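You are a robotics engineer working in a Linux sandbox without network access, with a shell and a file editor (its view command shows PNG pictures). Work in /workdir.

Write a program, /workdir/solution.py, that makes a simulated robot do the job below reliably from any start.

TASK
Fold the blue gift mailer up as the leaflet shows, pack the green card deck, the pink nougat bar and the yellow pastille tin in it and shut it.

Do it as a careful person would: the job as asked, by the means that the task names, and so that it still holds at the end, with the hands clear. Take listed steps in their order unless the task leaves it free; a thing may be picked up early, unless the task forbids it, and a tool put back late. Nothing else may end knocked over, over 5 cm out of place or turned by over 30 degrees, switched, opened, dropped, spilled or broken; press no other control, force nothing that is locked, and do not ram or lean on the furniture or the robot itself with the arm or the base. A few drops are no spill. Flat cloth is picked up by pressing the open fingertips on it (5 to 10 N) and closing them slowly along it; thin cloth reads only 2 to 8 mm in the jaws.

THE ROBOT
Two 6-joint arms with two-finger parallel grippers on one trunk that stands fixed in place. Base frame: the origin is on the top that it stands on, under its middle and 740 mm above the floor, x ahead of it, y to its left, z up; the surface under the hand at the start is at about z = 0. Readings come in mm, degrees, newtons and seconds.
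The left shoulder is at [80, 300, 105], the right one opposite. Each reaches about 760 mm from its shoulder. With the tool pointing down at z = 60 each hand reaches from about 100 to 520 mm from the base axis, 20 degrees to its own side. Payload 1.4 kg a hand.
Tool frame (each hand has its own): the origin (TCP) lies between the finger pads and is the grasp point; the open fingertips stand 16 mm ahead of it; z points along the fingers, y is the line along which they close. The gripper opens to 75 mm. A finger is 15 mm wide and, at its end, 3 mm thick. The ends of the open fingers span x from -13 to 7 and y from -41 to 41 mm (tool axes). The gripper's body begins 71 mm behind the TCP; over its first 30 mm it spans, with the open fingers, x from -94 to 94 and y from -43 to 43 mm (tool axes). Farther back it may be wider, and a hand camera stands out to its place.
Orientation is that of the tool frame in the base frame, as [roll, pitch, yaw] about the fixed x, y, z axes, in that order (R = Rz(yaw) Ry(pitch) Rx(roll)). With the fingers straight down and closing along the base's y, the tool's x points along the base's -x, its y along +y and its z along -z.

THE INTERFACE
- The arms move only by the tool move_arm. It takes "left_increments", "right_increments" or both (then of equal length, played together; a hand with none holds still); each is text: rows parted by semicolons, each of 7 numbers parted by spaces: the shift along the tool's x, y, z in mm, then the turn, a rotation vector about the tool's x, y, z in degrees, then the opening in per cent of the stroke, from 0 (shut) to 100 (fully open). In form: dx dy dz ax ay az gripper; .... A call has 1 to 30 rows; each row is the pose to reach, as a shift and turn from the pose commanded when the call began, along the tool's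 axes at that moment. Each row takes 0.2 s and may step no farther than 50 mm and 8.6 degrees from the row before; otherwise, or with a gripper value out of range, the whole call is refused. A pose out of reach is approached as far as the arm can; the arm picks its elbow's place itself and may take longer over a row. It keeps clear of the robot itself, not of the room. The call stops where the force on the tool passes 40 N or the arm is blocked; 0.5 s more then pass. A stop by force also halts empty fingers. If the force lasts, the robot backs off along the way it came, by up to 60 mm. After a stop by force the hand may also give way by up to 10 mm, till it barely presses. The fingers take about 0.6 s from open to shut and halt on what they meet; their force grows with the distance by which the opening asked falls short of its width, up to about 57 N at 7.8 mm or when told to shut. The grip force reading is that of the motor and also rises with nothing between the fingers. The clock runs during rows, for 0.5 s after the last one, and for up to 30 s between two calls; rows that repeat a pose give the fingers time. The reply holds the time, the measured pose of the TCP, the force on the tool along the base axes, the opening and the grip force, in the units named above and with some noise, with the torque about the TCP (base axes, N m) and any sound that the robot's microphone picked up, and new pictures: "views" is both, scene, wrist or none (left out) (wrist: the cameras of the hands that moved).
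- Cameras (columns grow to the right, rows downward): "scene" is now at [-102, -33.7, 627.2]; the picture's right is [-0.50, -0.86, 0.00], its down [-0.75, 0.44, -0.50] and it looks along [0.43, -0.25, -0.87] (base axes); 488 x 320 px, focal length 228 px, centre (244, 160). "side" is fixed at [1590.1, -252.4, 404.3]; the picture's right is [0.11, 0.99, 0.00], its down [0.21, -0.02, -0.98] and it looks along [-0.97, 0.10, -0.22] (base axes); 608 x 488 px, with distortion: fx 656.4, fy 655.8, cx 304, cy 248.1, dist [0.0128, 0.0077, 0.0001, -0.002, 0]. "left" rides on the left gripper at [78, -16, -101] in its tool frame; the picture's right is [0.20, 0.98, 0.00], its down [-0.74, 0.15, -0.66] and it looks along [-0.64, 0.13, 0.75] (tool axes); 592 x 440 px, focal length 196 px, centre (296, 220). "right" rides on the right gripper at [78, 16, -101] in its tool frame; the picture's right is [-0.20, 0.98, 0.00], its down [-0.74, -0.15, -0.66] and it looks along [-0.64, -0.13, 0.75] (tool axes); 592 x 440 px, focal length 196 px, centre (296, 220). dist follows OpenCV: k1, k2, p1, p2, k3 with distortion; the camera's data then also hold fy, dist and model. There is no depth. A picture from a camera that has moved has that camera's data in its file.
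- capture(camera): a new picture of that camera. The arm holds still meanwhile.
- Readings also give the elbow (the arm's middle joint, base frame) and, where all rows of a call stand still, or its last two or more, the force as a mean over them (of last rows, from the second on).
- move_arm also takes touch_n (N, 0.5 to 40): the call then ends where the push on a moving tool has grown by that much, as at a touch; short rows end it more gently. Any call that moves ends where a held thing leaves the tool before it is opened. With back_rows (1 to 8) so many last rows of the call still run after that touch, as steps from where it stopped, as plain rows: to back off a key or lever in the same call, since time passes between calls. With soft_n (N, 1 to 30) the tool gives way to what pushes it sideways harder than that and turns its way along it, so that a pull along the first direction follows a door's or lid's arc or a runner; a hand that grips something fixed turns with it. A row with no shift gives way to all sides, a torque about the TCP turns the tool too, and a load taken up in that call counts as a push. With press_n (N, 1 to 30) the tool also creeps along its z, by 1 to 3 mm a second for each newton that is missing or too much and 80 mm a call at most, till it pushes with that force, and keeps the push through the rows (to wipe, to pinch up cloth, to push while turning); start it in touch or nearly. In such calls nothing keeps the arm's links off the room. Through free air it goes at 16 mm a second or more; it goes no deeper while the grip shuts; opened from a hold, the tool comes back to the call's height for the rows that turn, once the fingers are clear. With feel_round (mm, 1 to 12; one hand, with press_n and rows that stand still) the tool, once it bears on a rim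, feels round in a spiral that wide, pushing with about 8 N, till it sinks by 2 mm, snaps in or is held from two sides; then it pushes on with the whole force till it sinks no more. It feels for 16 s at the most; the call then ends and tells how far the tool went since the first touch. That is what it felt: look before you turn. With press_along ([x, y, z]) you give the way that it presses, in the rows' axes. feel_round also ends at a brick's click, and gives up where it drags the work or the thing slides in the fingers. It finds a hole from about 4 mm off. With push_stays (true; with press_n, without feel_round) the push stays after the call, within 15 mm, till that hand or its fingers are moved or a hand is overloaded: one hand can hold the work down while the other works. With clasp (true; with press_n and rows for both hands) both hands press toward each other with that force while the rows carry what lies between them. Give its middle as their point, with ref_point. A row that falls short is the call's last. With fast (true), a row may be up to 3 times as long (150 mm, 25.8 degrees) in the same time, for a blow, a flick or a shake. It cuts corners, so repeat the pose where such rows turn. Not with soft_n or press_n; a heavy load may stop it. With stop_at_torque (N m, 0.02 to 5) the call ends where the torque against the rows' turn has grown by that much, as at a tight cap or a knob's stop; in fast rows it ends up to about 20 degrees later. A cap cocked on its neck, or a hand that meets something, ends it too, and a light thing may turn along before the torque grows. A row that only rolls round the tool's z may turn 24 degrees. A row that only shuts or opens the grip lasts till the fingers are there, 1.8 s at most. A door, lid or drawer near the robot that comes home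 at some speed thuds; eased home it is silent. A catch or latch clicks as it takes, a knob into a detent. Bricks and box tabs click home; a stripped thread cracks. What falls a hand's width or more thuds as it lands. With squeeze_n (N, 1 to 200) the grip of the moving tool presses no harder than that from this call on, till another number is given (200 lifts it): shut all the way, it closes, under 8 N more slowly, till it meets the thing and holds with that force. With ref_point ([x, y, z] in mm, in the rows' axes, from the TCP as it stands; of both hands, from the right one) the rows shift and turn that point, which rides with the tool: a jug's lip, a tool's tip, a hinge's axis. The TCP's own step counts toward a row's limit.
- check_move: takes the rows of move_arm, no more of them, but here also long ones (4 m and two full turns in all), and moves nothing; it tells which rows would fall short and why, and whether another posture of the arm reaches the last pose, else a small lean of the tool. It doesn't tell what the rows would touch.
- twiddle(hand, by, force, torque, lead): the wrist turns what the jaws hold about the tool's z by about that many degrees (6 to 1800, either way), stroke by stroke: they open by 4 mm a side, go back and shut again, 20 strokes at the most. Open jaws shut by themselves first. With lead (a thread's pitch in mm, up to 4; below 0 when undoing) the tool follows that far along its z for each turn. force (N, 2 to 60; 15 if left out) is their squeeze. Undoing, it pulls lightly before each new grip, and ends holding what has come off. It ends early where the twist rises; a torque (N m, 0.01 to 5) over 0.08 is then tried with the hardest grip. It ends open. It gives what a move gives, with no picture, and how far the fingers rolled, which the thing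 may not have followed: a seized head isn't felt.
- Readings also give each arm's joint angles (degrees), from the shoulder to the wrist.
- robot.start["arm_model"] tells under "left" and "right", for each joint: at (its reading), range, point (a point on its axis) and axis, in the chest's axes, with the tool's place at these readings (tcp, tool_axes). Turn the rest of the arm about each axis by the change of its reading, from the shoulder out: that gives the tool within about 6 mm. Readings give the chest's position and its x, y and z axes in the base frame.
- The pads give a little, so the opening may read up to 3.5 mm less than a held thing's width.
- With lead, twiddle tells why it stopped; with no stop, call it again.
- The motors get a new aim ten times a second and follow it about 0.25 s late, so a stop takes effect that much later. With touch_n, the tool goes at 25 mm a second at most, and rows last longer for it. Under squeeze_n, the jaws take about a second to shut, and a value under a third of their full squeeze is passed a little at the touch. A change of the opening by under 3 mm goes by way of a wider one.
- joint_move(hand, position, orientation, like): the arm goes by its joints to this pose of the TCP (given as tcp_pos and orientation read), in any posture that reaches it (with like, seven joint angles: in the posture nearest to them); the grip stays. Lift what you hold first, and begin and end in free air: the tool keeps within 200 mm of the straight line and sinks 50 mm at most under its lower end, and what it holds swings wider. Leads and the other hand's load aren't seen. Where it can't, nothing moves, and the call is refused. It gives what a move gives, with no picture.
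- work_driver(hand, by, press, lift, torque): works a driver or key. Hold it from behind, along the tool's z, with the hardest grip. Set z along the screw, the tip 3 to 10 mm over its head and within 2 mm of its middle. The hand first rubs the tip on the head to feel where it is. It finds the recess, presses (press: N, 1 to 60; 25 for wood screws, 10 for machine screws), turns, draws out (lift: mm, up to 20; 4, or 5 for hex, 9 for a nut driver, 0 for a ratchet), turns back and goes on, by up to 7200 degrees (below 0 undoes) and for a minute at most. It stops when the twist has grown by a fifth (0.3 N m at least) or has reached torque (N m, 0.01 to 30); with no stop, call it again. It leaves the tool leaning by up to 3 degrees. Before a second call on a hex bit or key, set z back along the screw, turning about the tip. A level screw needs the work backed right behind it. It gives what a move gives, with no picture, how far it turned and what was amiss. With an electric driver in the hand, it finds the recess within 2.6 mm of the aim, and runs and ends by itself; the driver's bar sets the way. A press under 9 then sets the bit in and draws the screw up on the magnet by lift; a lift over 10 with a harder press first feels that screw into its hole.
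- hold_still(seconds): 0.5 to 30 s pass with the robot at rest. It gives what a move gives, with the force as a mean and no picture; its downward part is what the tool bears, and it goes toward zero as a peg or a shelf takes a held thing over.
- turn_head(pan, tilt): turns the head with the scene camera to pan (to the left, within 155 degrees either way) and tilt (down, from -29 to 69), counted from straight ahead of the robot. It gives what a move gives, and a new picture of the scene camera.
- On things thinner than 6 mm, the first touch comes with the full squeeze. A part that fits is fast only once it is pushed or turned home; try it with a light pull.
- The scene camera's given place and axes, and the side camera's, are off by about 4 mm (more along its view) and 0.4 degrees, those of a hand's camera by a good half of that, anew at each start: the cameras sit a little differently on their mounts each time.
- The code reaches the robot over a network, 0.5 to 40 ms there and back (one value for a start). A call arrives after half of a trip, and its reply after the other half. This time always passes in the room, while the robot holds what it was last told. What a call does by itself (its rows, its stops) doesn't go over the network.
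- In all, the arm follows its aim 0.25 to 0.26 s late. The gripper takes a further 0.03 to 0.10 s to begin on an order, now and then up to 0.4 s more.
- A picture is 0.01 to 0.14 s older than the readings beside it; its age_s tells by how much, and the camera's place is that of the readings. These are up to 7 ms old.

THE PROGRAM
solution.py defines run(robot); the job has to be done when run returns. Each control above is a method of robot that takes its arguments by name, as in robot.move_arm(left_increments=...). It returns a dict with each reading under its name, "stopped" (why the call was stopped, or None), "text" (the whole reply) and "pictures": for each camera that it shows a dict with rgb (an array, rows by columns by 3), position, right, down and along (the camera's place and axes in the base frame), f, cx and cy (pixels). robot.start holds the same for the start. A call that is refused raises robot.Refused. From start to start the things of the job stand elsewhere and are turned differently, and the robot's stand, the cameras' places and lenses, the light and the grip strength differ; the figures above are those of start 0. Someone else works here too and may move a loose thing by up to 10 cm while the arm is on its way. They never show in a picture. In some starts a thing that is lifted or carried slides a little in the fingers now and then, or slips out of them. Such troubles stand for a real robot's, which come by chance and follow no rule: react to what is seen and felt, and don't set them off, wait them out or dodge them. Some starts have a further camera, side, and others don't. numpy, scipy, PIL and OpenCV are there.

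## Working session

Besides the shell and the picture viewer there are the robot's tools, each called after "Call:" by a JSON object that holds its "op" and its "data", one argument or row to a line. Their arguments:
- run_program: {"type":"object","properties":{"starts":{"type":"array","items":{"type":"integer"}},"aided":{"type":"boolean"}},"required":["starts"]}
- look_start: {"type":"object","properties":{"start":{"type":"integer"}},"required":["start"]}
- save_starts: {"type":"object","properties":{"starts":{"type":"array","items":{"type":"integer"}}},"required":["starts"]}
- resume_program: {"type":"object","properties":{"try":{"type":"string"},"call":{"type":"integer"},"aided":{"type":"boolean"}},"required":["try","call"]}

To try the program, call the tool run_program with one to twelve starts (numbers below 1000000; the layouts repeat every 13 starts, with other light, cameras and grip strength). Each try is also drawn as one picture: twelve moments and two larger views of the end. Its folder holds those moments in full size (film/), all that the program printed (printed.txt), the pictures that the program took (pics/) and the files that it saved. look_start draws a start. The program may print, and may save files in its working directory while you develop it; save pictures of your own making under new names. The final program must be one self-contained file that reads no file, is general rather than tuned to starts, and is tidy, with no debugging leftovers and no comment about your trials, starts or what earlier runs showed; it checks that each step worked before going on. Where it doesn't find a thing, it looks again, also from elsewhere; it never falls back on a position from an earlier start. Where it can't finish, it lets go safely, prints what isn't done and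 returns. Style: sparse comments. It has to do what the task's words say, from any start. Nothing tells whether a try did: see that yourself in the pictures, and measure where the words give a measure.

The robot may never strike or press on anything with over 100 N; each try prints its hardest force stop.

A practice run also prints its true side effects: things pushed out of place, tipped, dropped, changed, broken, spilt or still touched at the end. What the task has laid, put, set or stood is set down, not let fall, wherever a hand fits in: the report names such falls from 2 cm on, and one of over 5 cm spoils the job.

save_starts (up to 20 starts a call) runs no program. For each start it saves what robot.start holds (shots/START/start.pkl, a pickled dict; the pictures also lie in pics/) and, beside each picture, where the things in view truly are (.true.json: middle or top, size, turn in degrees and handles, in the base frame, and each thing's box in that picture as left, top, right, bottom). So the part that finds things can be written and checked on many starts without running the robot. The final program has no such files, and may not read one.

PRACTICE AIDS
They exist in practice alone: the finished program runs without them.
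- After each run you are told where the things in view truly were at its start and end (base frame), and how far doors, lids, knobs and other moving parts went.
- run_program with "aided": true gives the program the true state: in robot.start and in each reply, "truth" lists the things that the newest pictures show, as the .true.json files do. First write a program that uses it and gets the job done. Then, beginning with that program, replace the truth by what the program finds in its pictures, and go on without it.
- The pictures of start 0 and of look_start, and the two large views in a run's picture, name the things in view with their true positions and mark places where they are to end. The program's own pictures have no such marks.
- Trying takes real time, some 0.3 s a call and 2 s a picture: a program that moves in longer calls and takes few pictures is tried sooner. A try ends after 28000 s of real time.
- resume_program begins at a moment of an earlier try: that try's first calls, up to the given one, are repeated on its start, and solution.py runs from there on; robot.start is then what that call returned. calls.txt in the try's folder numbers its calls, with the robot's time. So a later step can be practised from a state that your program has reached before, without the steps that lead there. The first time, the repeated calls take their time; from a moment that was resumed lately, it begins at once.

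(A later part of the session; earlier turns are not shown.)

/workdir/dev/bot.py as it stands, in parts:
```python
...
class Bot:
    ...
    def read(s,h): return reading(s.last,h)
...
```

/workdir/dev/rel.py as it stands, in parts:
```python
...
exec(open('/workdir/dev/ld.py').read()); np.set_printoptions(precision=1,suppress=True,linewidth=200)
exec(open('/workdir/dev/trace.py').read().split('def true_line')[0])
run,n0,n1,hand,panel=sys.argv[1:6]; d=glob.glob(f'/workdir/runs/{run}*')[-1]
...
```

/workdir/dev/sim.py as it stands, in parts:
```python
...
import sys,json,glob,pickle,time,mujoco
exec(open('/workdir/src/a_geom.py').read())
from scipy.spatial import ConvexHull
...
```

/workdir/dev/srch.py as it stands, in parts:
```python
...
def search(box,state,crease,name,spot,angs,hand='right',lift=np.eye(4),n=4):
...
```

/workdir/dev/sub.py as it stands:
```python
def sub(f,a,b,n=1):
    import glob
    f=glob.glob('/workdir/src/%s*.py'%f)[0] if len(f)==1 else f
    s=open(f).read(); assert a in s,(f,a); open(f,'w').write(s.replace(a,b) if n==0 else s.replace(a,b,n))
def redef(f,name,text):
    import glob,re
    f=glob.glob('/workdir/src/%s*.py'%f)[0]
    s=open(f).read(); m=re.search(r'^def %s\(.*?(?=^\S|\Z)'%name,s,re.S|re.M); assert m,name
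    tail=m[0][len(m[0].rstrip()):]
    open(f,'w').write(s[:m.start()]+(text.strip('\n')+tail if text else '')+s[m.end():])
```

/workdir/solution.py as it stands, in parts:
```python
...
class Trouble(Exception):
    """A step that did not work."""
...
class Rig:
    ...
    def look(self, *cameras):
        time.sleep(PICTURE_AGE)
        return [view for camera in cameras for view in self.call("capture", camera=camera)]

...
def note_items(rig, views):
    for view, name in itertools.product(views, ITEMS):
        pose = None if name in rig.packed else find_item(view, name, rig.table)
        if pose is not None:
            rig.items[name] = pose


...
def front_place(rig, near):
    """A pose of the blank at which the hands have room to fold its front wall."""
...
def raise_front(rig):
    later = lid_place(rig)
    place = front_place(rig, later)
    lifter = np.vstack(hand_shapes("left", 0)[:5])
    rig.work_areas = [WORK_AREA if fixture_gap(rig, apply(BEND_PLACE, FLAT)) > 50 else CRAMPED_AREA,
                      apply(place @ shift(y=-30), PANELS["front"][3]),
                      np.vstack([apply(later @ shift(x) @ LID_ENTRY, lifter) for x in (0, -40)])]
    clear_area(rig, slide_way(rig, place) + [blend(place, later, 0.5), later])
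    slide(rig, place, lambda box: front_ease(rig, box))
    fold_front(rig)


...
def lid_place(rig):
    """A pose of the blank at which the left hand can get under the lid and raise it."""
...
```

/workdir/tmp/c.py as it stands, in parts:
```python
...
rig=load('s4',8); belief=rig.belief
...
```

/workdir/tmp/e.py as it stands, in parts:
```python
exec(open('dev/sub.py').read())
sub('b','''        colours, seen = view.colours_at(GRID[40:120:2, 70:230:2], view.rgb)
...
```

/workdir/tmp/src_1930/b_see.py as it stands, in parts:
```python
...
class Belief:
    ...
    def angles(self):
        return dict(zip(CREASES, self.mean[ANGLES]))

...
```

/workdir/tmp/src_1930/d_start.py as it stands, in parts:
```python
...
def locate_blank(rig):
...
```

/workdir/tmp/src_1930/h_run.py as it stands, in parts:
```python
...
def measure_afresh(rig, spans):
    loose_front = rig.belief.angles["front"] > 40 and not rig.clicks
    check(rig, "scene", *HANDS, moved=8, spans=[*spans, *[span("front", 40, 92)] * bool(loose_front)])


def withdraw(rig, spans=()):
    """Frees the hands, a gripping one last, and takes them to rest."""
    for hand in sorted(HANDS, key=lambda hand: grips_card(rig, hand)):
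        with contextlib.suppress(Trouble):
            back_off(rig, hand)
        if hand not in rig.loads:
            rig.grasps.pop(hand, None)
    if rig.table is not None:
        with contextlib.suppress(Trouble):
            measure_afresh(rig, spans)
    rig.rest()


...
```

```bash
cd /workdir; sed -n '1,/^def fold_tuck/p' src/g_shut.py | head -130
```

```text
# ---------------------------------------------------------------- packing

PACK_PLACE = np.array([270.0, 0, -90])
# The left hand backing the mailer with a fingertip.
BACK_STOP = against(["back"], {"back": 91}, (-20, 92), tool((0, 0, 0), -14, 62, 90))


def packing(grasp, level):
    """The hand's pose in the mailer's frame when it lays an item down at this level."""
    heel_room = 75 * max(0, grasp[2, 0]) * np.sign(grasp[0, 0])
    return shift(heel_room, 3, level) @ grasp


def move_to_packing(rig, enough=24):
    """Sets the mailer between the hands unless they reach its lid easily enough."""
    belief = rig.belief
    rooms = {hand: rig.room(hand, 60, rig.fixtures, REST, floor=-30) for hand in HANDS}
    poses = [*[on_wing(belief.angles, angle, WING_GRIP) for angle in (0, 50, WING_BEND)],
             on_wing(belief.angles, 0, OVER_WING), packing(GRASPS[1], CARD),
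             *[guiding(85, *state)[0] for state in ((0, 30, 138, 15), (0, 90, 138), (LOWERED,), (34, 60, 125, 14))]]

    def carrier(box):
        return rig.best(HANDS, lambda hand: grip_ease(rig, hand, [belief.box, box], LEANING)[0], 20)

    def ease(box):
        return min(carrier(box)[0], rig.ease("left", [box @ shift(y=12) @ BACK_STOP], rooms["left"]) + 6,
                   *[rig.ease(hand, [box @ mirrored(hand, pose) for pose in poses], rooms[hand]) for hand in HANDS])

    if ease(belief.box) < enough and ease(place := place_near(rig, PACK_PLACE, ease, 30)) > ease(belief.box) + 3:
        hand = carrier(place)[1]
        rig.travel(OTHER[hand], REST)
        bring(rig, hand, place)
        let_go(rig, hand)


def shows_inside(rig, name, *cameras):
    """Whether much of an item's colour shows within the mailer's walls."""
    def share(view):
        within = view.cover([apply(rig.belief.box, cuboid((-80, 80), (-48, 48), (CARD, 60)))]) > view.hidden
        whole = view.cover([apply(rig.belief.box @ shift(z=20), item_corners(name))])
        return (item_mask(view, name) & within).sum() / (whole.sum() + 200)
    return max(map(share, check(rig, *cameras, moved=3))) > 0.2


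def fetch(rig, name):
    """Picks an item up by its middle. One that is hemmed in is first taken out by its end."""
    def central(grasp):
        return any(grasp is other for other in GRASPS)

    for _ in range(3):
        hand = pick(rig, name, lambda hand, grasp: np.inf if central(grasp) else 2)
        if central(rig.grasps[hand]):
            return hand
        put_aside(rig, hand)
    raise Trouble(f"the {name} is hemmed in")


def lay_in(rig, name):
    """Lays an item in the mailer on top of those that are there."""
    belief, level = rig.belief, CARD + sum(ITEMS[other][2] for other in rig.packed)
    hand = fetch(rig, name)
    grasp = rig.grasps[hand]
    pose = packing(turn(180 * Z * (grasp[0, 0] * SIGN[hand] < 0)) @ grasp, level)
    over = turn(6 * X) @ shift(z=110 - level) @ pose
    rig.travel(hand, belief.box @ over)
    check(rig, "scene", hand, moved=3)
    set_down(rig, hand, belief.box @ pose, belief.box @ over, 8)
    return hand


def pack(rig, name):
    if name in rig.items or not shows_inside(rig, name, "scene"):
        if not shows_inside(rig, name, lay_in(rig, name), "scene"):
            raise Trouble(f"the {name} is not in the mailer")
    rig.packed.append(name)


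# ---------------------------------------------------------------- shutting

# Flaps bent no farther than needed press on the walls from inside, which keeps the lid shut.
WING_BEND, TUCK_BEND = 94, 118
LOWERED = 56
OVER_WING, WING_GRIP, LID_GRIP = (shift(0, 127, PIVOT) @ turn(-90 * X) @ tool((x, 0, z), 180, 63, 180)
                                  for x, z in ((122, 105), (120, 56), (68, 52)))


def spanning(a, b, azimuth, lean):
    """Pose and opening of a hand with its fingertips at two points, leaning as nearly as it can in this way."""
    across = (a - b) / norm(a - b)
    side = np.cross(across, tool(a, azimuth, lean)[:3, 2])
    pose = shift(*(a + b) / 2)
    pose[:3, :3] = np.c_[side / norm(side), across, np.cross(side / norm(side), across)]
    return pose, norm(a - b)


def on_wing(angles, angle, grip):
    return fold({**angles, "right wing": angle})["right wing"] @ grip


def grip_wings(rig, hands, grip):
    """These hands grip their wings. Returns a function that gives a hand's pose for an angle of its wing."""
    belief = rig.belief

    def pose(hand, angle=None, spot=grip):
        angle = belief.angles[f"{hand} wing"] if angle is None else angle
        return belief.box @ mirrored(hand, on_wing(belief.angles, angle, spot))

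    move_to_packing(rig, 4)
    for hand in sorted(HANDS, key=lambda hand: norm((rig.goal(hand) - belief.box)[:2, 3])):
        rig.travel(hand, pose(hand, spot=OVER_WING), 40)
    check(rig, *hands, "scene", moved=2)
    rig.move({hand: [*[Step(pose(hand, spot=spot), speed=80) for spot in (OVER_WING, WING_GRIP, grip)],
                     Step(opening=0, wait=0.6)] for hand in hands}, squeeze_n=40)
    if not all(grips_card(rig, hand) for hand in hands):
        raise Trouble("a hand missed its wing")
    return pose


def on_tuck(angles, angle):
    return against(["tuck"], {**angles, "tuck": angle}, (-25, 281), tool((0, 0, 0), 180, 57, 250))


def fold_tuck(rig):
```

```bash
cd /workdir; grep -n -A3 '^def wrap' src/a_geom.py; python - <<'E'
import re
s=open('src/a_geom.py').read(); m=re.search(r'def wrap\(.*?\n\n\n',s,re.S)
open('src/a_geom.py','w').write(s.replace(m[0],''))
t=open('dev/trace.py').read(); open('dev/trace.py','w').write('\n\n'+m[0]+t)
E
./mk final; grep -n 'wrap' solution.py; diff solution.py tmp/solution_088.py | head -12; python -c "import solution; print(len(solution.STAGES))"; rm -rf tmp/src_2115; cp -r src tmp/src_2115; time ./batch "0 1 tries=2 moves=1" 10 5; ./sum 10 5
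```

```text
44:def wrap(deg):
45-    return (deg + 180) % 360 - 180
46-
47-
43a44,47
> def wrap(deg):
>     return (deg + 180) % 360 - 180
> 
> 
1530,1531c1534
<     for drop in (0, 1.2, 2):
<         walk = [(shift(z=-drop) @ pose, push) for pose, push in WALK]
---
>     for _ in range(3):
1536,1537c1539,1540
<         rig.go(hand, *steps(walk[:1], 60, 9), *steps(walk[:2], 10), *steps(walk[2:], 60, wait=0.2))
17
10: 1 call 102 t178 cpu56 ALL DONE
5: 0 call 32 t52 cpu21 FAILED Trouble('the mailer is not as it should be')
   RETRY [raise_front:136, slide:382, check:90] the mailer is not as it should be
   RETRY [recover:78, measure_afresh:55, check:90] the mailer is not as it should be
   RETRY [recover:78, measure_afresh:55, check:90] the mailer is not as it should be
real	1m38.948s
user	2m49.587s
sys	0m0.221s
```

```bash
cd /workdir; awk '/^== 1/{f=1} f' tmp/s5/out.txt | cut -c1-190 | awk '/> slide/{f=1} f' | head -70
```

```text
> slide [ 291.  -68.    0. -112.]  call 46 t91
 m 47 t97 l d[-1  0 -1] F[ 2 -1  0] o0.0 | 385 -266 2 123 0
 m 48 t103 l d[ 0 -1  1] F[ 2 -2  0] o0.0 | 385 -266 2 123 0
 m 49 t105 r d[0 2 0] F[1 0 0] o0.0 | 385 -266 2 123 0
 fit 51 lr 1.00 box [ 384.4 -268.4  122.7] t0 l[-0.7  0.1  0.9]
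 m 52 t107 l d[ 1 -2 10] F[-4  2 12] o0.0 | 385 -267 2 123 0
 m 53 t107 l d[ 0 -2  7] F[0 0 8] o0.0 | 385 -267 2 123 0
 m 54 t109 r d[0 0 4] F[-1  1 16] o0.0 | 385 -267 2 123 0
 m 55 t110 r d[0 0 2] F[0 0 6] o0.0 | 385 -267 2 123 0
 m 56 t116 l d[17  7  5] F[ 3  3 11] o0.0 r d[ -5 -15   4] F[-3 -2  7] o0.0 | 344 -108 2 -164 0
 m 57 t117 l d[14 11  5] F[ 4  2 14] o0.0 r d[ -3 -16   4] F[ 0 -4 10] o0.0 | 338 -95 2 -156 0
 m 58 t118 l d[ 1 -1 -1] F[ 0  0 -1] o0.0 r d[ 1  0 -1] F[ 2  0 -1] o0.0 | 338 -95 2 -156 0
 fit 61 slr 0.99 box [ 336.8  -97.6 -156.3] t0 l[0.2 1.9 0.8] r[-1.   1.1 -0. ]
 m 62 t120 l d[-1  0  0] F[-1  1 -1] o0.0 | 338 -95 2 -156 0
 m 63 t121 r d[0 1 0] F[-1 -1  1] o0.0 | 338 -95 2 -156 0
 fit 65 lr 1.00 box [ 336.8  -97.6 -156.3] t0 l[-0.4  1.8  0.1]
 m 66 t0 l d[-6  6  0] F[-2  2  0] o0.0 | 385 -266 2 123 0
 m 67 t1 l d[-6  7  4] F[-3  1 10] o0.0 | 385 -266 2 123 0
 m 68 t2 l d[-7  8  2] F[-1  3  6] o0.0 | 385 -266 2 123 0
 m 69 t3 r d[0 1 4] F[0 1 9] o0.0 | 385 -266 2 123 0
 m 70 t4 r d[0 1 3] F[-2  0  6] o0.0 | 385 -266 2 123 0
 m 71 t8 l d[31 14  4] F[6 5 8] o0.0 r d[  1 -17   5] F[-2 -4 10] o0.0 | 450 -155 2 144 0
 m 72 t9 l d[ 1 -1 -1] F[-2  0  1] o0.0 r d[ 1  0 -1] F[ 1 -1  0] o0.0 | 450 -155 2 144 0
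 fit 75 slr 0.08 box [ 295.5  -72.9 -110. ] t0 l[-278.7 -142.9    2.9] r[ 79.3 303.9  -0.1]
 fit 75 slr 0.12 box [ 315.4 -103.  -113.8] t0 l[-288.7 -173.9    2.8] r[ 46.2 273.1   0. ]
 fit 75 slr 0.27 box [ 378.3 -183.2 -111.9] t0 l[-346.2 -258.3    2.9] r[ -0.3 188.8   0.2]
 fit 75 slr 0.19 box [ 412.7 -226.2 -135.7] t0 l[-254.3 -326.2    2.9] r[-52.3  89.6  -0.2]
RETRY ['raise_front:136', 'slide:382', 'check:90'] the mailer is not as it should be box [ 290.7  -67.8 -111.6] t0 l[-272.8 -136.2    2.8] r[ 75.3 310.8  -0.1]
> recover  call 75 t9
 m 76 t11 l d[0 0 0] F[-1  2  2] o0.0 | 450 -155 2 144 0
 m 77 t12 r d[0 0 0] F[ 2 -1 -1] o0.0 | 450 -155 2 144 0
 > measure_afresh (..) call 77 t12
  fit 80 slr 0.13 box [ 291.9  -90.8 -105.5] t0 l[-305.4 -143.5    2.5] r[ 80.6 302.1   0.1] F 67/-0
  fit 80 slr 0.17 box [ 314.5 -107.6 -107.4] t0 l[-309.2 -172.     2.5] r[ 65.5 274.9   0.1] F 90/-0
  fit 80 slr 0.24 box [ 373.1 -160.6 -117.5] t0 l[-308.6 -254.3    2.5] r[  1.8 190.7  -0.3] F 4/-0
  fit 80 slr 0.13 box [ 407.2 -233.3 -135.4] t0 l[-267.6 -327.8    2.7] r[-64.7  88.5  -0. ] F 78/-0
 m 81 t15 l d[2 0 0] F[ 1  1 -1] o0.0 | 450 -155 2 144 0
 m 82 t18 r d[1 0 0] F[0 0 1] o0.0 | 450 -155 2 144 0
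 > measure_afresh (..) call 82 t18
  fit 85 slr 0.25 box [ 320.   -91.9 -109.2] t0 F 64/-0
  fit 85 slr 0.28 box [ 318.3 -115.4 -102.4] t0 F 60/-0
  fit 85 slr 0.36 box [ 310.5 -189.6  -88. ] t0 F 49/-0
  fit 85 slr 0.35 box [ 312.4 -188.9  -88.5] t0 F 49/-0
RETRY ['recover:78', 'measure_afresh:55', 'check:90'] the mailer is not as it should be box [ 290.7  -67.8 -111.6] t0
> recover  call 85 t18
 m 86 t20 l d[0 0 0] F[ 0  1 -2] o0.0 | 450 -155 2 144 0
 m 87 t21 r d[0 0 0] F[-1  1  0] o0.0 | 450 -155 2 144 0
 > measure_afresh (..) call 87 t21
  fit 90 slr 0.25 box [ 320.5  -92.9 -109.1] t0 F 64/-0
  fit 90 slr 0.28 box [ 318.2 -115.4 -102.4] t0 F 60/-0
  fit 90 slr 0.36 box [ 310.3 -189.6  -87.9] t0 F 50/-0
  fit 90 slr 0.35 box [ 312.3 -188.9  -88.5] t0 F 49/-0
 m 91 t22 l d[2 0 0] F[ 0  0 -1] o0.0 | 450 -155 2 144 0
 m 92 t23 r d[1 0 1] F[ 1  1 -2] o0.0 | 450 -155 2 144 0
 > measure_afresh (..) call 92 t23
  fit 95 slr 0.25 box [ 320.9 -104.  -106.3] t0 F 64/-0
  fit 95 slr 0.28 box [ 318.3 -115.4 -102.5] t0 F 60/-0
  fit 95 slr 0.36 box [ 310.4 -189.6  -87.9] t0 F 49/-0
  fit 95 slr 0.35 box [ 312.3 -188.9  -88.5] t0 F 49/-0
RETRY ['recover:78', 'measure_afresh:55', 'check:90'] the mailer is not as it should be box [ 290.7  -67.8 -111.6] t0
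FAILED ['run:81'] Trouble('the mailer is not as it should be')
end t22.7 {'Lfin-right front ear': 63, 'Rfin-left wing': 34, 'Lfin-table': 37, 'Rfin-base': 42} box [ 290.7  -67.8 -111.6] t0
items ([439.0, -570.0, 8.0], -36.0, 0) ([117.0, -105.0, 8.0], -119.0, 0) ([157.0, 43.0, 8.0], 11.0, 0)
```

```bash
cd /workdir; sed -n '/^def slide(/,$p' src/d_start.py; sed -n '/^def find_moved/,/^def /p' src/*.py; sed -n 1,12p film | cut -c1-200
```

```text
def slide(rig, goal, ease):
    """Slides the flat blank with a fingertip of each hand until the work is about as easy as at the goal."""
    for stroke in range(8):
        if way_length(rig.belief.box, goal) < 25 and ease(rig.belief.box) > min(14, ease(goal)) - 2 - stroke:
            return
        way = slide_way(rig, goal)
        clear_area(rig, way)
        tracks, plans = best_stroke(rig, way), {}
        if len(tracks.get("left", ())) < 2:
            break
        for hand in HANDS:
            if rig.ease(OTHER[hand], tracks[OTHER[hand]][:1], rig.room(OTHER[hand], 0, [], floor=-50)) < 30:
                rig.travel(hand, REST)
        for hand in HANDS:
            rig.travel(hand, shift(z=35) @ tracks[hand][0], 0)
        check(rig, *HANDS, moved=1)
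        if norm((rig.belief.box - way[0])[:3, 3]) > 10:
            continue
        for hand, poses in tracks.items():
            rig.press(hand, poses[0], CARD, 7)
            pulls = [SLIDE_DRAG * (b - a)[:3, 3] / (norm((b - a)[:3, 3]) + 0.01) for a, b in zip(poses, poses[1:])]
            plans[hand] = [Step(rig.pushing(hand, pose, pull - 8 * Z), speed=70)
                           for pose, pull in zip(poses[1:], pulls)]
        with contextlib.suppress(Trouble):
            rig.move(plans)
        last = sum(norm(poses - rig.pose(hand), axis=(1, 2)) for hand, poses in tracks.items()).argmin()
        rig.belief.expect_box(way[last], 12)
        rig.move({hand: [Step(poses[last]), Step(shift(z=40) @ poses[last])] for hand, poses in tracks.items()})
        check(rig, "scene", *HANDS)
    raise Trouble("the blank could not be slid to where both hands reach it")
def find_moved(view, belief, reach):
    """Best place of the mailer, folded as it is, within this reach of where it was."""
    best = belief.box
    for step, count in ((reach / 5, 5), (reach / 20, 2)):
        steps = step * np.arange(-count, count + 1)
        best = max((best @ planar(*change) for change in itertools.product(steps, steps, steps[1:-1] / 3)),
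                   key=lambda box: agreement([view], fold(belief.angles, box)))
    return best


def find_fingertips(belief, views):
#!/usr/bin/env python
"""film seed t0 t1 n [ex,ey,ez (box frame eye)] [ax,ay,az] [f]"""
import sys,pickle; sys.path.insert(0,'/workdir/dev'); from sim import *
a=sys.argv; s=Sim.__new__(Sim); s.__dict__=pickle.load(open(f'/workdir/tmp/s{a[1]}/end.pkl','rb')); ims=[]; B=None
for t in np.linspace(float(a[2]),float(a[3]),int(a[4])):
    tt,q=min(s.frames,key=lambda f:abs(f[0]-t)); s.d.qpos[:]=q; mujoco.mj_kinematics(s.m,s.d)
    if B is None: B=s.body('base'); B=planar(*B[:2,3],-90)
    im=s.view(apply(B,eval(a[5]) if a[5:] else (200,-420,330)),apply(B,eval(a[6]) if a[6:] else (0,0,60)),float(a[7]) if a[7:] else 330,340,260).copy(); cv2.putText(im,'%.1f'%tt,(4,14),0,.5,(255,255,0
while len(ims)%4: ims.append(im*0)
cv2.imwrite('/workdir/tmp/a.png',np.vstack([np.hstack(ims[i:i+4]) for i in range(0,len(ims),4)])[...,::-1])
```

```bash
cd /workdir; sed -n '1,/^def span/p' src/d_start.py; sed -n '/    def look/,/^$/p;/    def expect_box/,/^$/p' src/c_rig.py src/b_see.py
```

```text
# ---------------------------------------------------------------- finding and shifting things

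HEAD = (0, 62)
SLIDE_DRAG = 5.0
FLAT = np.vstack([SAMPLES[::3], cuboid(range(-60, 61, 40), range(-100, 281, 40), (PIVOT,))])


def survey(rig):
    """Draws the arms back and finds the blank, the table, the leaflet and the items."""
    rig.move({hand: [Step(np.r_[rig.asked[hand][0], REST[1:]], STROKE, 200), Step(REST, speed=200)] for hand in HANDS})
    for hand in HANDS:
        rig.anchor(hand)
    view = locate_blank(rig)
    locate_leaflet(rig)
    views, close = [view], []
    for hand in HANDS:
        close += calibrate(rig, hand)
        for pan in (-50 * SIGN[hand], HEAD[0]):
            views += rig.call("turn_head", pan=pan, tilt=HEAD[1])
        rig.travel(hand, REST)
    stand = [apply(pose, [x, -LEAFLET_HALF[1], 60]) for pose, _ in rig.fixtures[len(BODY):] for x in (-180, 180)]
    rig.table = find_table([rig.belief.mount(view) for view in views], rig.belief.panels(), stand)
    note_items(rig, [rig.belief.mount(view) for view in close + views])


def locate_blank(rig):
    for pan, tilt in (HEAD, (-35, 55), (35, 55)):
        view, = rig.call("turn_head", pan=pan, tilt=tilt)
        pose, share = find_blank(view)
        rig.belief.expect_box(pose, 10)
        if share > 0.35 and rig.belief.fit([view]) > 0.6:
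            if (pan, tilt) != HEAD:
                rig.call("turn_head", pan=HEAD[0], tilt=HEAD[1])
            return view
    raise Trouble("the mailer is not in sight")


def locate_leaflet(rig):
    """Looks for the leaflet all round or, once it is known, where it last stood."""
    def find(pan):
        view, = rig.call("turn_head", pan=float(np.clip(pan, -140, 140)), tilt=HEAD[1])
        return find_leaflet(view, rig.belief.panels())

    known = [pose[:3, 3] for pose, _ in rig.fixtures[len(BODY):]]
    for pan in [heading(place) for place in known] or (HEAD[0], -140, 140):
        leaflet = find(pan)
        if leaflet is not None and not known:
            leaflet = find(heading(leaflet[:, 3]))
        if leaflet is not None and all(norm(leaflet[:3, 3] - place) < 180 for place in known):
            rig.fixtures = [*BODY, (leaflet @ shift(z=-60), LEAFLET_HALF + 60 * Z)]
            break
    rig.call("turn_head", pan=HEAD[0], tilt=HEAD[1])


def mind_leaflet(rig):
    """Looks afresh at a leaflet that stands close to the mailer, since a light touch shifts it."""
    if fixture_gap(rig, apply(rig.belief.box, rim_points(rig.belief.angles))) < 80:
        rig.rest()
        locate_leaflet(rig)


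def span(crease, low, high):
    def look(self, *cameras):
        time.sleep(PICTURE_AGE)
        return [view for camera in cameras for view in self.call("capture", camera=camera)]

    def expect_box(self, pose, spread):
        for i, value in enumerate((*pose[:2, 3], heading(pose[:, 0]))):
            self.assume(PLACE.start + i, value, spread if i < 2 else spread / 2.5)
```

```bash
cd /workdir; python - <<'E'
exec(open('dev/sub.py').read())
sub('h','''    if rig.table is not None:
        measure_afresh(rig, stage.spans)
''','''    if rig.table is None:
        return
    try:
        measure_afresh(rig, stage.spans)
    except Trouble:
        if rig.belief.angles["back"] > 20:
            raise
        locate_blank(rig)
        measure_afresh(rig, stage.spans)
''')
E
time ./batch "1 2 tries=2 moves=1" 10 5; ./sum 10 5; grep -v '^ *m ' tmp/s5/out.txt | grep -A8 '> locate_blank' | cut -c1-150 | head -12
```

```text
10: 2 call 145 t245 cpu14 ALL DONE
5:  FAILED Trouble('a move ended early: stopped in row 2 (right hand): force')
   RETRY [raise_front:136, slide:382, check:90] the mailer is not as it should be
   RETRY [raise_front:137, fold_front:115, touch:343] stopped in row 2 (right hand): force
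real	1m56.810s
user	3m5.452s
sys	0m0.476s
```

```bash
cd /workdir; awk '/^RETRY/{f=1} f' tmp/s5/out.txt | cut -c1-170 | sed -n '10,62p'; cat tmp/b5.log | head -5
```

```text
 m 80 t9 l d[2 0 0] F[ 1  1 -1] o0.0 | 385 -266 2 123 0
 m 81 t11 r d[1 0 0] F[0 0 1] o0.0 | 385 -266 2 123 0
 > measure_afresh (..) call 81 t11
  fit 84 slr 0.04 box [ 291.3  -75.6 -117.8] t0 F 68/-0
  fit 84 slr 0.08 box [ 308.2 -115.1 -125.8] t0 F 76/-0
  fit 84 slr 0.24 box [ 310.4 -227.5 -145.2] t0 F 51/-0
  fit 84 slr 0.27 box [ 271.7 -300.9  -90.6] t0 F 28/-0
 fit 85 s 0.98 box [ 383.4 -268.9  122.8] t0
 > measure_afresh (..) call 85 t12
  fit 88 slr 0.99 box [ 383.5 -268.7  122.8] t0
   hits {'Lfin-right front ear': 28, 'Rfin-left wing': 32, 'Lfin-front': 20, 'Rfin-tuck': 23, 'Rfin-table': 29, 'Lfin-table': 10}
near [217.   9.   0. -89.] 0s ease 32
near [ 285.  -78.    0. -110.] 19s ease 18
> slide [ 285.  -78.    0. -110.]  call 88 t12
 m 89 t17 l d[0 2 0] F[-2 -1  0] o0.0 | 385 -266 2 123 0
 m 90 t18 r d[0 2 1] F[ 1  1 -2] o0.0 | 385 -266 2 123 0
 fit 92 lr 0.99 box [ 383.2 -268.8  122.8] t0 l[-1.9  0.3 -0.4]
 m 93 t20 l d[1 0 8] F[ 0  2 11] o0.0 | 385 -266 2 123 0
 m 94 t20 l d[1 0 7] F[-1  2 11] o0.0 | 386 -266 2 123 0
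 m 95 t22 r d[0 1 2] F[-1  1  7] o0.0 | 386 -266 2 123 0
 m 96 t23 r d[1 0 5] F[-2  2 18] o0.0 | 386 -266 2 123 0
 m 97 t23 r d[0 1 2] F[-2  0  7] o0.0 | 386 -266 2 123 0
 m 98 t30 l d[15  5  5] F[ 3  1 11] o0.0 r d[ -3 -16   5] F[-1 -6  9] o0.0 | 368 -150 2 -166 0
 m 99 t31 l d[15  6  5] F[ 2  3 11] o0.0 r d[ -3 -16   4] F[-2 -4 10] o0.0 | 366 -145 2 -163 0
 m 100 t32 l d[ 0 -1 -1] F[0 1 1] o0.0 r d[1 0 0] F[ 1  1 -2] o0.0 | 366 -145 2 -163 0
 fit 103 slr 0.99 box [ 364.  -147.7 -163.1] t0 l[-0.3  2.   0.1] r[-2.3  1.1  0.5]
 m 104 t33 l d[-1 -2  0] F[-1 -1  2] o0.0 | 366 -145 2 -163 0
 m 105 t35 r d[-1  1  0] F[-1  0  0] o0.0 | 366 -145 2 -163 0
 fit 107 lr 0.99 box [ 364.1 -147.8 -163.1] t0 l[-0.6  1.7 -0.5]
 m 108 t36 l d[-1  0  4] F[0 0 8] o0.0 | 366 -145 2 -163 0
 m 109 t37 l d[-1  0  4] F[-2  1  8] o0.0 | 366 -145 2 -163 0
 m 110 t38 r d[0 1 3] F[1 2 7] o0.0 | 366 -145 2 -163 0
 m 111 t39 r d[-1  1  3] F[ 1 -1  8] o0.0 | 366 -145 2 -163 0
 m 112 t45 l d[11 15  3] F[ 1  3 12] o0.0 r d[  2 -22   6] F[-1 -8 12] o0.0 | 307 -72 2 -121 0
 m 113 t46 l d[ 0  0 -1] F[-2  1 -2] o0.0 r d[ 0  0 -1] F[-1  1  1] o0.0 | 307 -72 2 -121 0
 fit 116 slr 0.98 box [ 303.9  -74.3 -121.2] t0 l[ 1.1  1.1 -0.1] r[-1.1  1.3 -0.1]
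 m 117 t48 l d[-1  0  0] F[1 1 0] o0.0 | 307 -72 2 -121 0
 m 118 t49 r d[1 1 0] F[-1  0 -2] o0.0 | 307 -72 2 -121 0
 fit 120 lr 1.00 box [ 303.9  -74.3 -121.2] t0 l[0.9 1.8 0.4] r[-0.5  1.9  0.1]
 m 121 t50 l d[0 0 3] F[-1  2  7] o0.0 | 307 -72 2 -121 0
 m 122 t51 l d[-1  0  2] F[ 2 -2  8] o0.0 | 307 -72 2 -121 0
 m 123 t53 r d[0 1 5] F[-1  1 11] o0.0 | 307 -73 2 -121 0
 m 124 t53 r d[-1  1  4] F[-1  1  7] o0.0 | 307 -72 2 -121 0
 m 125 t57 l d[20  1  4] F[ 4  0 10] o0.0 r d[  3 -17   6] F[-1 -6 10] o0.0 | 293 -75 2 -111 0
 m 126 t58 l d[ 0 -1 -1] F[-1  0  1] o0.0 r d[ 1  2 -1] F[ 0  0 -1] o0.0 | 293 -74 2 -111 0
 fit 129 slr 0.99 box [ 289.9  -76.6 -111. ] t0 l[1.1 1.8 0.1] r[-1.2  1.9 -0.2]
  hits {'Lfin-right front ear': 26, 'Rfin-left wing': 38, 'Lfin-front': 23, 'Rfin-tuck': 24, 'Lfin-left front ear': 15}
> fold_front call 129 t58
 m 130 t61 l d[2 0 0] F[2 0 3] o0.0 | 293 -74 2 -111 0
 m 131 t64 r d[1 0 0] F[ 0 -3  0] o0.0 | 293 -74 2 -111 0
 m 132 t68 l d[0 2 0] F[0 1 0] o0.0 | 293 -74 2 -111 0
 fit 134 ls 0.99 box [ 289.9  -76.9 -111.1] t0 l[ 0.1  2.1 -0.7]
 m 135 t69 l d[0 1 1] F[0 2 1] o0.0 | 293 -74 2 -111 0
WARNING: Nan, Inf or huge value in QACC at DOF 44. The simulation is unstable. Time = 128.5700.

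failed
```

```bash
cd /workdir; awk '/^RETRY/{f=1} f' tmp/s5/out.txt | cut -c1-170 | sed -n '63,200p' | grep -v '^ *fit' | sed -n '1,14p'; tail -12 tmp/s5/out.txt | cut -c1-200
```

```text
 m 136 t70 l d[-3 -3 10] F[3 5 8] o0.0 | 293 -75 2 -111 0
 m 137 t71 l d[-13 -18  27] F[ 2  1 22] o0.0 | 293 -75 2 -111 0
 m 138 t72 l d[-17 -21  28] F[ 1  2 25] o0.0 | 293 -75 2 -111 0
 m 139 t73 l d[-16 -19  26] F[ 1  1 22] o0.0 | 293 -75 2 -111 0
 m 140 t79 r d[ 0 -1  1] F[-1  3 -2] o44.0 | 293 -75 2 -111 0
 m 142 t79 r d[-6 -7  3] F[-18  -3  38] o43.7 | 294 -75 2 -111 0
 !! 143 stopp stopped in row 2 (right hand): force
 m 143 t80 r d[ 3 -6  9] F[0 0 6] o43.9 | 296 -77 2 -110 0 F6
RETRY ['raise_front:137', 'fold_front:115', 'touch:343'] a move ended early: stopped in row 2 (right hand): force box [ 290.   -77.2 -110.9] t0 l[-0.   4.3 -1.1] r[ 3.   
> recover  call 143 t80
 m 144 t83 l d[ 3 -1  1] F[ 0 -1  2] o0.0 | 294 -85 11 -107 2 F-0
 !! 145 stopp stopped in row 4 (right hand): force
 m 145 t84 r d[  6  -6 -35] F[-1  1  7] o58.9 | 291 -101 12 -104 4 L2
 > measure_afresh (..) call 145 t84
 m 145 t84 r d[  6  -6 -35] F[-1  1  7] o58.9 | 291 -101 12 -104 4 L2
 > measure_afresh (..) call 145 t84
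  fit 148 slr 0.83 box [ 287.9 -101.2 -104.8] t4 l[ 2.4  1.3 -0.7] r[ 3.6 -0.9 -1.5] F 15/0
   hits {'Lfin-base': 45, 'Rfin-bar': 266}
 m 149 t90 r d[ 3  3 -5] F[ 0  0 -1] o59.0 | 291 -101 12 -104 4
 m 151 t94 l d[2 1 3] F[1 0 0] o0.0 | 291 -101 12 -104 4
 > measure_afresh (..) call 152 t95
  fit 155 slr 1.00 box [ 289.4 -103.9 -103.9] t4 F 11/0
   hits {'Rfin-bar': 7}
FAILED ['run:81'] Trouble('a move ended early: stopped in row 2 (right hand): force')
end t95.3 {} box [ 289.4 -103.9 -103.9] t4 F 11/0
items ([439.0, -570.0, 8.0], -36.0, 0) ([162.3, -61.5, 8.1], -160.9, 0) ([151.9, 44.5, 8.0], 9.5, 0)
```

```bash
cd /workdir; sed -n '/^def note_items/,/^def /p;/^def clear_area/,/^def /p' src/d_start.py | grep -v '^$'; grep -n 'note_items\|clear_area' src/*.py
```

```text
def note_items(rig, views):
    for view, name in itertools.product(views, ITEMS):
        pose = None if name in rig.packed else find_item(view, name, rig.table)
        if pose is not None:
            rig.items[name] = pose
def seek(rig, name):
def clear_area(rig, boxes):
    """Sets aside the items that lie in the work areas or where the flat blank would be at any of these poses."""
    outlines = rig.work_areas + [apply(box, panel[3]) for box in boxes for panel in PANELS.values()]
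    away = distances(outlines)
    for name in sorted(ITEMS, key=lambda name: abs(rig.items.get(name, BETWEEN_HANDS)[1, 3])) * 3:
        if name not in rig.items:
            seek(rig, name)
        in_the_way = sample(away, cells(apply(rig.items[name], item_corners(name))), 99).min() < 15
        if in_the_way and (places := parking_places(rig, name, rig.items[name], outlines)):
            park(rig, pick(rig, name, lambda hand, grasp: parking_ease(rig, name, places, hand, grasp)[0]), places)
def rim_points(angles):
src/d_start.py:25:    note_items(rig, [rig.belief.mount(view) for view in close + views])
src/d_start.py:120:def note_items(rig, views):
src/d_start.py:136:            note_items(rig, rig.look(camera))
src/d_start.py:194:        note_items(rig, rig.look(hand))
src/d_start.py:280:def clear_area(rig, boxes):
src/d_start.py:360:        clear_area(rig, way)
src/e_fold.py:135:    clear_area(rig, slide_way(rig, place) + [blend(place, later, 0.5), later])
```

```bash
cd /workdir; python - <<'E'
exec(open('dev/sub.py').read())
sub('e','''    later = lid_place(rig)
    place = front_place(rig, later)
''','''    if rig.work_areas:
        note_items(rig, rig.look("scene"))
    later = lid_place(rig)
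    place = front_place(rig, later)
''')
E
cat > tmp/x_again.py <<'E'
_ff=fold_front; _n=[0]
def fold_front(rig):
    _n[0]+=1; say('ITEMS',{k:np.round(v[:3,3]) for k,v in rig.items.items()})
    if _n[0]==1: raise Trouble('test')
    return _ff(rig)
E
time ./batch "1 1 tries=3 moves=1 x=tmp/x_again.py" 10 11; ./sum 10 11; grep -h 'ITEMS\|^items' tmp/s10/out.txt tmp/s11/out.txt | cut -c1-200; ./mk final; python -c "import solution"; awk 'length>120' solution.py; diff solution.py tmp/solution_088.py | grep -c '^[<>]'; rm -rf tmp/src_2125; cp -r src tmp/src_2125
```

```text
10:  FAILED ['run:81', 'carry_out:101', 'raise_front:139', 'fold_front:3'] TypeError('can only concatenate str (not "int") to str')
   RETRY [raise_front:139, fold_front:3] can only concatenate str (not "int") to str
11:  FAILED ['run:81', 'carry_out:101', 'raise_front:139', 'fold_front:3'] TypeError('can only concatenate str (not "int") to str')
   RETRY [raise_front:139, fold_front:3] can only concatenate str (not "int") to str
items ([157.7, 486.9, 8.0], -149.9, 0) ([240.6, -332.7, 8.0], -29.0, 0) ([-20.5, -109.2, 8.1], -0.0, 0)
items ([219.8, 565.9, 8.1], 29.6, 0) ([240.4, -330.8, 8.0], -149.9, 0) ([119.8, 507.5, 8.1], -150.4, 0)
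22
real	0m48.603s
user	1m30.975s
sys	0m0.305s
```

```bash
cd /workdir; sed -i 's/_n\b/_count/g' tmp/x_again.py; time ./batch "1 1 tries=3 moves=1 x=tmp/x_again.py" 10 11; ./sum 10 11; grep -h 'ITEMS\|^items' tmp/s10/out.txt tmp/s11/out.txt | cut -c1-200; cat src/*.py | cmp - solution.py && echo same
```

```text
10: 1 call 111 t181 cpu77 ALL DONE
   RETRY [raise_front:139, fold_front:4] test
11: 1 call 111 t186 cpu75 ALL DONE
   RETRY [raise_front:139, fold_front:4] test
 ITEMS {'yellow pastille tin': array([ -20., -110.,    0.]), 'pink nougat bar': array([ 240., -330.,    0.]), 'green card deck': array([160., 490.,   0.])}
 ITEMS {'yellow pastille tin': array([ -21., -106.,    0.]), 'pink nougat bar': array([ 240., -330.,    0.]), 'green card deck': array([160., 490.,   0.])}
items ([157.7, 486.9, 8.0], -149.9, 0) ([240.6, -332.7, 8.0], -29.0, 0) ([-20.5, -109.2, 8.1], -0.0, 0)
 ITEMS {'pink nougat bar': array([ 240., -330.,    0.]), 'yellow pastille tin': array([120., 510.,   0.]), 'green card deck': array([220., 570.,   0.])}
 ITEMS {'pink nougat bar': array([ 241., -328.,    0.]), 'yellow pastille tin': array([120., 510.,   0.]), 'green card deck': array([220., 570.,   0.])}
items ([219.8, 565.9, 8.0], 29.6, 0) ([240.4, -330.8, 8.0], -149.9, 0) ([119.8, 507.5, 8.1], -150.4, 0)
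same
real	1m21.379s
user	2m32.419s
sys	0m0.415s
```

```bash
cd /workdir; ls -d runs/* | tail -4; cat src/*.py | cmp - solution.py && echo "solution.py is the final build"; python -c "import solution; print(len(solution.STAGES))"; grep -c 'truth\|pickle\|DEV' solution.py; diff solution.py tmp/solution_088.py
```

```text
runs/088_start152
runs/089_start128
runs/090_start128
runs/091_start128
solution.py is the final build
17
0
43a44,47
> def wrap(deg):
>     return (deg + 180) % 360 - 180
> 
> 
1530,1531c1534
<     for drop in (0, 1.2, 2):
<         walk = [(shift(z=-drop) @ pose, push) for pose, push in WALK]
---
>     for _ in range(3):
1536,1537c1539,1540
<         rig.go(hand, *steps(walk[:1], 60, 9), *steps(walk[:2], 10), *steps(walk[2:], 60, wait=0.2))
<         if gauge(rig, "front", (0, 40), hand) > 12:
---
>         rig.go(hand, *steps(WALK[:1], 60, 9), *steps(WALK[:2], 10), *steps(WALK[2:], 60, wait=0.2))
>         if gauge(rig, "front", (0, 40), hand) > 16:
1549,1550d1551
<     if rig.work_areas:
<         note_items(rig, rig.look("scene"))
2529,2536c2530
<     if rig.table is None:
<         return
<     try:
<         measure_afresh(rig, stage.spans)
<     except Trouble:
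<         if rig.belief.angles["back"] > 20:
<             raise
<         locate_blank(rig)
---
>     if rig.table is not None:
```

Call:
{"op": "run_program", "data": {
  "starts": [153,154,155,156,157,158,159,160,161,162,163,164]
}}

```text
start 153: the program ran to its end; ended at 1208 s after 576 calls; force stops 6, the hardest at 54 N; side effects: none; picture: runs/092_start153/film.png
truly, at the start (base frame, mm): blue gift mailer middle [131.0, 122.0, 2.0], turned -79.0 degrees; green card deck middle [292.0, 404.0, 8.0], turned -122.0 degrees; blue gift mailer inside top [135.0, 123.0, 3.0], turned -79.0 degrees; pink nougat bar middle [246.0, -290.0, 8.0], turned 50.0 degrees; yellow pastille tin middle [66.0, -162.0, 8.0], turned -97.0 degrees; mailer leaflet middle [432.0, -257.0, 133.0], turned -88.0 degrees; blue gift mailer left lid wing middle [286.0, 263.0, 2.0], turned to 0.0 degrees (shut 90.0, open 0.0); blue gift mailer tuck flap middle [390.0, 172.0, 2.0], turned to -0.0 degrees (shut 90.0, open 0.0); blue gift mailer lid middle [307.0, 156.0, 2.0], turned to -0.0 degrees (shut 90.0, open 0.0); blue gift mailer left back ear middle [197.0, 251.0, 2.0], turned to 0.0 degrees (shut 90.0, open 0.0); blue gift mailer back wall middle [220.0, 139.0, 2.0], turned to -0.0 degrees (shut 90.0, open 0.0); blue gift mailer right inner wall middle [170.0, -83.0, 2.0], turned to 0.0 degrees (shut 90.0, open 0.0); blue gift mailer right lid wing middle [327.0, 48.0, 2.0], turned to 0.0 degrees (shut 90.0, open 0.0); blue gift mailer right wall top middle [163.0, -45.0, 2.0], turned to 0.0 degrees (shut 90.0, open 0.0); blue gift mailer left outer wall middle [106.0, 250.0, 2.0], turned to -0.0 degrees (shut 90.0, open 0.0); blue gift mailer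 left wall top middle [99.0, 289.0, 2.0], turned to 0.0 degrees (shut 90.0, open 0.0)
truly, at the end (base frame, mm): blue gift mailer middle [254.0, -5.0, 2.0], turned -92.0 degrees; green card deck middle [257.0, -7.0, 11.0], turned -92.0 degrees; blue gift mailer inside top [258.0, -5.0, 3.0], turned -92.0 degrees; pink nougat bar middle [255.0, -4.0, 27.0], turned 88.0 degrees; yellow pastille tin middle [256.0, -5.0, 43.0], turned 87.0 degrees; mailer leaflet middle [465.0, -267.0, 133.0], turned -95.0 degrees; blue gift mailer right wall top middle [250.0, -95.0, 75.0], turned to 87.5 degrees (shut 90.0, open 0.0); blue gift mailer left wall top middle [257.0, 85.0, 75.0], turned to 90.3 degrees (shut 90.0, open 0.0); blue gift mailer right outer wall middle [250.0, -98.0, 38.0], turned to 89.6 degrees (shut 90.0, open 0.0); blue gift mailer left outer wall middle [257.0, 89.0, 38.0], turned to 89.6 degrees (shut 90.0, open 0.0); blue gift mailer right front ear middle [216.0, -94.0, 39.0], turned to 89.5 degrees (shut 90.0, open 0.0); blue gift mailer right back ear middle [280.0, -96.0, 36.0], turned to 89.5 degrees (shut 90.0, open 0.0); blue gift mailer right inner wall middle [250.0, -91.0, 39.0], turned to 91.9 degrees (shut 90.0, open 0.0); blue gift mailer left front ear middle [223.0, 87.0, 39.0], turned to 89.5 degrees (shut 90.0, open 0.0); blue gift mailer right lid wing middle [253.0, -87.0, 45.0], turned to 89.2 degrees (shut 90.0, open 0.0); blue gift mailer left inner wall middle [257.0, 81.0, 39.0], turned to 89.1 degrees (shut 90.0, open 0.0)
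truly, parts that move: blue gift mailer left lid wing turns from 90 (shut) to 0 (open) degrees: 0 at the start, -2.2 to 104.9 on the way, 89.2 at the end; blue gift mailer tuck flap turns from 90 (shut) to 0 (open) degrees: -0 at the start, -0.8 to 102.6 on the way, 88 at the end; blue gift mailer lid turns from 90 (shut) to 0 (open) degrees: -0 at the start, -2.9 to 91.5 on the way, 91.5 at the end; blue gift mailer left back ear turns from 90 (shut) to 0 (open) degrees: 0 at the start, 0 to 153.4 on the way, 89.5 at the end; blue gift mailer back wall turns from 90 (shut) to 0 (open) degrees: -0 at the start, -0 to 133.9 on the way, 91 at the end; blue gift mailer right inner wall turns from 90 (shut) to 0 (open) degrees: 0 at the start, -0.5 to 110 on the way, 91.9 at the end; blue gift mailer right lid wing turns from 90 (shut) to 0 (open) degrees: 0 at the start, -0.9 to 114.4 on the way, 89.2 at the end; blue gift mailer right wall top turns from 90 (shut) to 0 (open) degrees: 0 at the start, -0.5 to 98.9 on the way, 87.5 at the end

start 154: the program ran to its end; ended at 1195 s after 555 calls; force stops 1, the hardest at 44 N; side effects: none; picture: runs/092_start154/film.png
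truly, at the start (base frame, mm): blue gift mailer middle [185.0, 198.0, 2.0], turned -91.0 degrees; green card deck middle [435.0, 529.0, 8.0], turned 139.0 degrees; blue gift mailer inside top [189.0, 198.0, 3.0], turned -91.0 degrees; pink nougat bar middle [271.0, -62.0, 8.0], turned -112.0 degrees; yellow pastille tin middle [122.0, -116.0, 8.0], turned 124.0 degrees; blue gift mailer left lid wing middle [367.0, 303.0, 2.0], turned to 0.0 degrees (shut 90.0, open 0.0); blue gift mailer lid middle [365.0, 194.0, 2.0], turned to -0.0 degrees (shut 90.0, open 0.0); mailer leaflet middle [428.0, -171.0, 133.0], turned -91.0 degrees; blue gift mailer tuck flap middle [450.0, 192.0, 2.0], turned to -0.0 degrees (shut 90.0, open 0.0); blue gift mailer left back ear middle [277.0, 310.0, 2.0], turned to 0.0 degrees (shut 90.0, open 0.0); blue gift mailer back wall middle [276.0, 196.0, 2.0], turned to -0.0 degrees (shut 90.0, open 0.0); blue gift mailer left outer wall middle [188.0, 328.0, 2.0], turned to -0.0 degrees (shut 90.0, open 0.0); blue gift mailer right lid wing middle [362.0, 85.0, 2.0], turned to 0.0 degrees (shut 90.0, open 0.0); blue gift mailer left wall top middle [189.0, 368.0, 2.0], turned to 0.0 degrees (shut 90.0, open 0.0); blue gift mailer left inner wall middle [190.0, 407.0, 2.0], turned to 0.0 degrees (shut 90.0, open 0.0); blue gift mailer right back ear middle [272.0, 82.0, 2.0], turned to 0.0 degrees (shut 90.0, open 0.0)
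truly, at the end (base frame, mm): blue gift mailer middle [236.0, 12.0, 2.0], turned -92.0 degrees; green card deck middle [239.0, 15.0, 11.0], turned -92.0 degrees; blue gift mailer inside top [240.0, 11.0, 3.0], turned -92.0 degrees; pink nougat bar middle [238.0, 11.0, 27.0], turned -92.0 degrees; yellow pastille tin middle [238.0, 8.0, 43.0], turned -92.0 degrees; mailer leaflet middle [428.0, -171.0, 133.0], turned -92.0 degrees; blue gift mailer left wall top middle [240.0, 102.0, 75.0], turned to 90.0 degrees (shut 90.0, open 0.0); blue gift mailer left outer wall middle [240.0, 105.0, 38.0], turned to 89.6 degrees (shut 90.0, open 0.0); blue gift mailer left front ear middle [206.0, 103.0, 39.0], turned to 89.5 degrees (shut 90.0, open 0.0); blue gift mailer left back ear middle [269.0, 100.0, 36.0], turned to 89.5 degrees (shut 90.0, open 0.0); blue gift mailer left inner wall middle [239.0, 98.0, 39.0], turned to 89.5 degrees (shut 90.0, open 0.0); blue gift mailer left lid wing middle [241.0, 94.0, 46.0], turned to 89.2 degrees (shut 90.0, open 0.0); blue gift mailer right wall top middle [233.0, -79.0, 75.0], turned to 89.4 degrees (shut 90.0, open 0.0); blue gift mailer right outer wall middle [232.0, -82.0, 38.0], turned to 89.6 degrees (shut 90.0, open 0.0); blue gift mailer right back ear middle [262.0, -80.0, 36.0], turned to 89.5 degrees (shut 90.0, open 0.0); blue gift mailer right inner wall middle [233.0, -75.0, 39.0], turned to 90.1 degrees (shut 90.0, open 0.0)
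truly, parts that move: blue gift mailer left lid wing turns from 90 (shut) to 0 (open) degrees: 0 at the start, -1.8 to 93.9 on the way, 89.2 at the end; blue gift mailer lid turns from 90 (shut) to 0 (open) degrees: -0 at the start, -2.4 to 90.4 on the way, 90.4 at the end; blue gift mailer tuck flap turns from 90 (shut) to 0 (open) degrees: -0 at the start, -0 to 103.5 on the way, 89 at the end; blue gift mailer left back ear turns from 90 (shut) to 0 (open) degrees: 0 at the start, 0 to 152.9 on the way, 89.5 at the end; blue gift mailer back wall turns from 90 (shut) to 0 (open) degrees: -0 at the start, -0 to 132.9 on the way, 91 at the end; blue gift mailer left outer wall turns from 90 (shut) to 0 (open) degrees: -0 at the start, -0 to 90.4 on the way, 89.6 at the end; blue gift mailer right lid wing turns from 90 (shut) to 0 (open) degrees: 0 at the start, 0 to 121.3 on the way, 89.2 at the end; blue gift mailer left wall top turns from 90 (shut) to 0 (open) degrees: 0 at the start, -0.2 to 98.8 on the way, 90 at the end

start 155: the program ran to its end; ended at 877 s after 443 calls; force stops 0; side effects: none; picture: runs/092_start155/film.png
truly, at the start (base frame, mm): blue gift mailer middle [407.0, -212.0, 2.0], turned 111.0 degrees; green card deck middle [445.0, -538.0, 8.0], turned -100.0 degrees; blue gift mailer inside top [403.0, -213.0, 3.0], turned 111.0 degrees; pink nougat bar middle [96.0, -104.0, 8.0], turned -167.0 degrees; yellow pastille tin middle [235.0, 76.0, 8.0], turned 101.0 degrees; blue gift mailer left back ear middle [365.0, -350.0, 2.0], turned to 0.0 degrees (shut 90.0, open 0.0); blue gift mailer left outer wall middle [454.0, -333.0, 2.0], turned to -0.0 degrees (shut 90.0, open 0.0); blue gift mailer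 back wall middle [322.0, -245.0, 2.0], turned to -0.0 degrees (shut 90.0, open 0.0); blue gift mailer left wall top middle [468.0, -370.0, 2.0], turned to 0.0 degrees (shut 90.0, open 0.0); blue gift mailer left front ear middle [531.0, -286.0, 2.0], turned to -0.0 degrees (shut 90.0, open 0.0); blue gift mailer left inner wall middle [482.0, -407.0, 2.0], turned to 0.0 degrees (shut 90.0, open 0.0); blue gift mailer left lid wing middle [279.0, -378.0, 2.0], turned to 0.0 degrees (shut 90.0, open 0.0); blue gift mailer front wall middle [491.0, -179.0, 2.0], turned to -0.0 degrees (shut 90.0, open 0.0); blue gift mailer lid middle [239.0, -277.0, 2.0], turned to -0.0 degrees (shut 90.0, open 0.0); blue gift mailer right back ear middle [282.0, -138.0, 2.0], turned to 0.0 degrees (shut 90.0, open 0.0); blue gift mailer right outer wall middle [360.0, -91.0, 2.0], turned to -0.0 degrees (shut 90.0, open 0.0)
truly, at the end (base frame, mm): blue gift mailer middle [254.0, -22.0, 2.0], turned -99.0 degrees; green card deck middle [254.0, -23.0, 11.0], turned -99.0 degrees; blue gift mailer inside top [257.0, -23.0, 3.0], turned -99.0 degrees; pink nougat bar middle [255.0, -23.0, 27.0], turned 81.0 degrees; yellow pastille tin middle [256.0, -23.0, 43.0], turned 81.0 degrees; blue gift mailer right wall top middle [239.0, -111.0, 75.0], turned to 89.2 degrees (shut 90.0, open 0.0); blue gift mailer right outer wall middle [239.0, -114.0, 38.0], turned to 89.6 degrees (shut 90.0, open 0.0); blue gift mailer right back ear middle [268.0, -115.0, 36.0], turned to 89.5 degrees (shut 90.0, open 0.0); blue gift mailer right inner wall middle [240.0, -107.0, 39.0], turned to 90.2 degrees (shut 90.0, open 0.0); blue gift mailer right lid wing middle [243.0, -104.0, 45.0], turned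 to 89.2 degrees (shut 90.0, open 0.0); blue gift mailer right front ear middle [206.0, -106.0, 39.0], turned to 89.5 degrees (shut 90.0, open 0.0); blue gift mailer left wall top middle [268.0, 67.0, 75.0], turned to 89.0 degrees (shut 90.0, open 0.0); blue gift mailer left front ear middle [234.0, 72.0, 39.0], turned to 89.5 degrees (shut 90.0, open 0.0); blue gift mailer left outer wall middle [268.0, 70.0, 38.0], turned to 89.6 degrees (shut 90.0, open 0.0); blue gift mailer left inner wall middle [267.0, 63.0, 39.0], turned to 90.4 degrees (shut 90.0, open 0.0); blue gift mailer left lid wing middle [269.0, 59.0, 45.0], turned to 89.2 degrees (shut 90.0, open 0.0)
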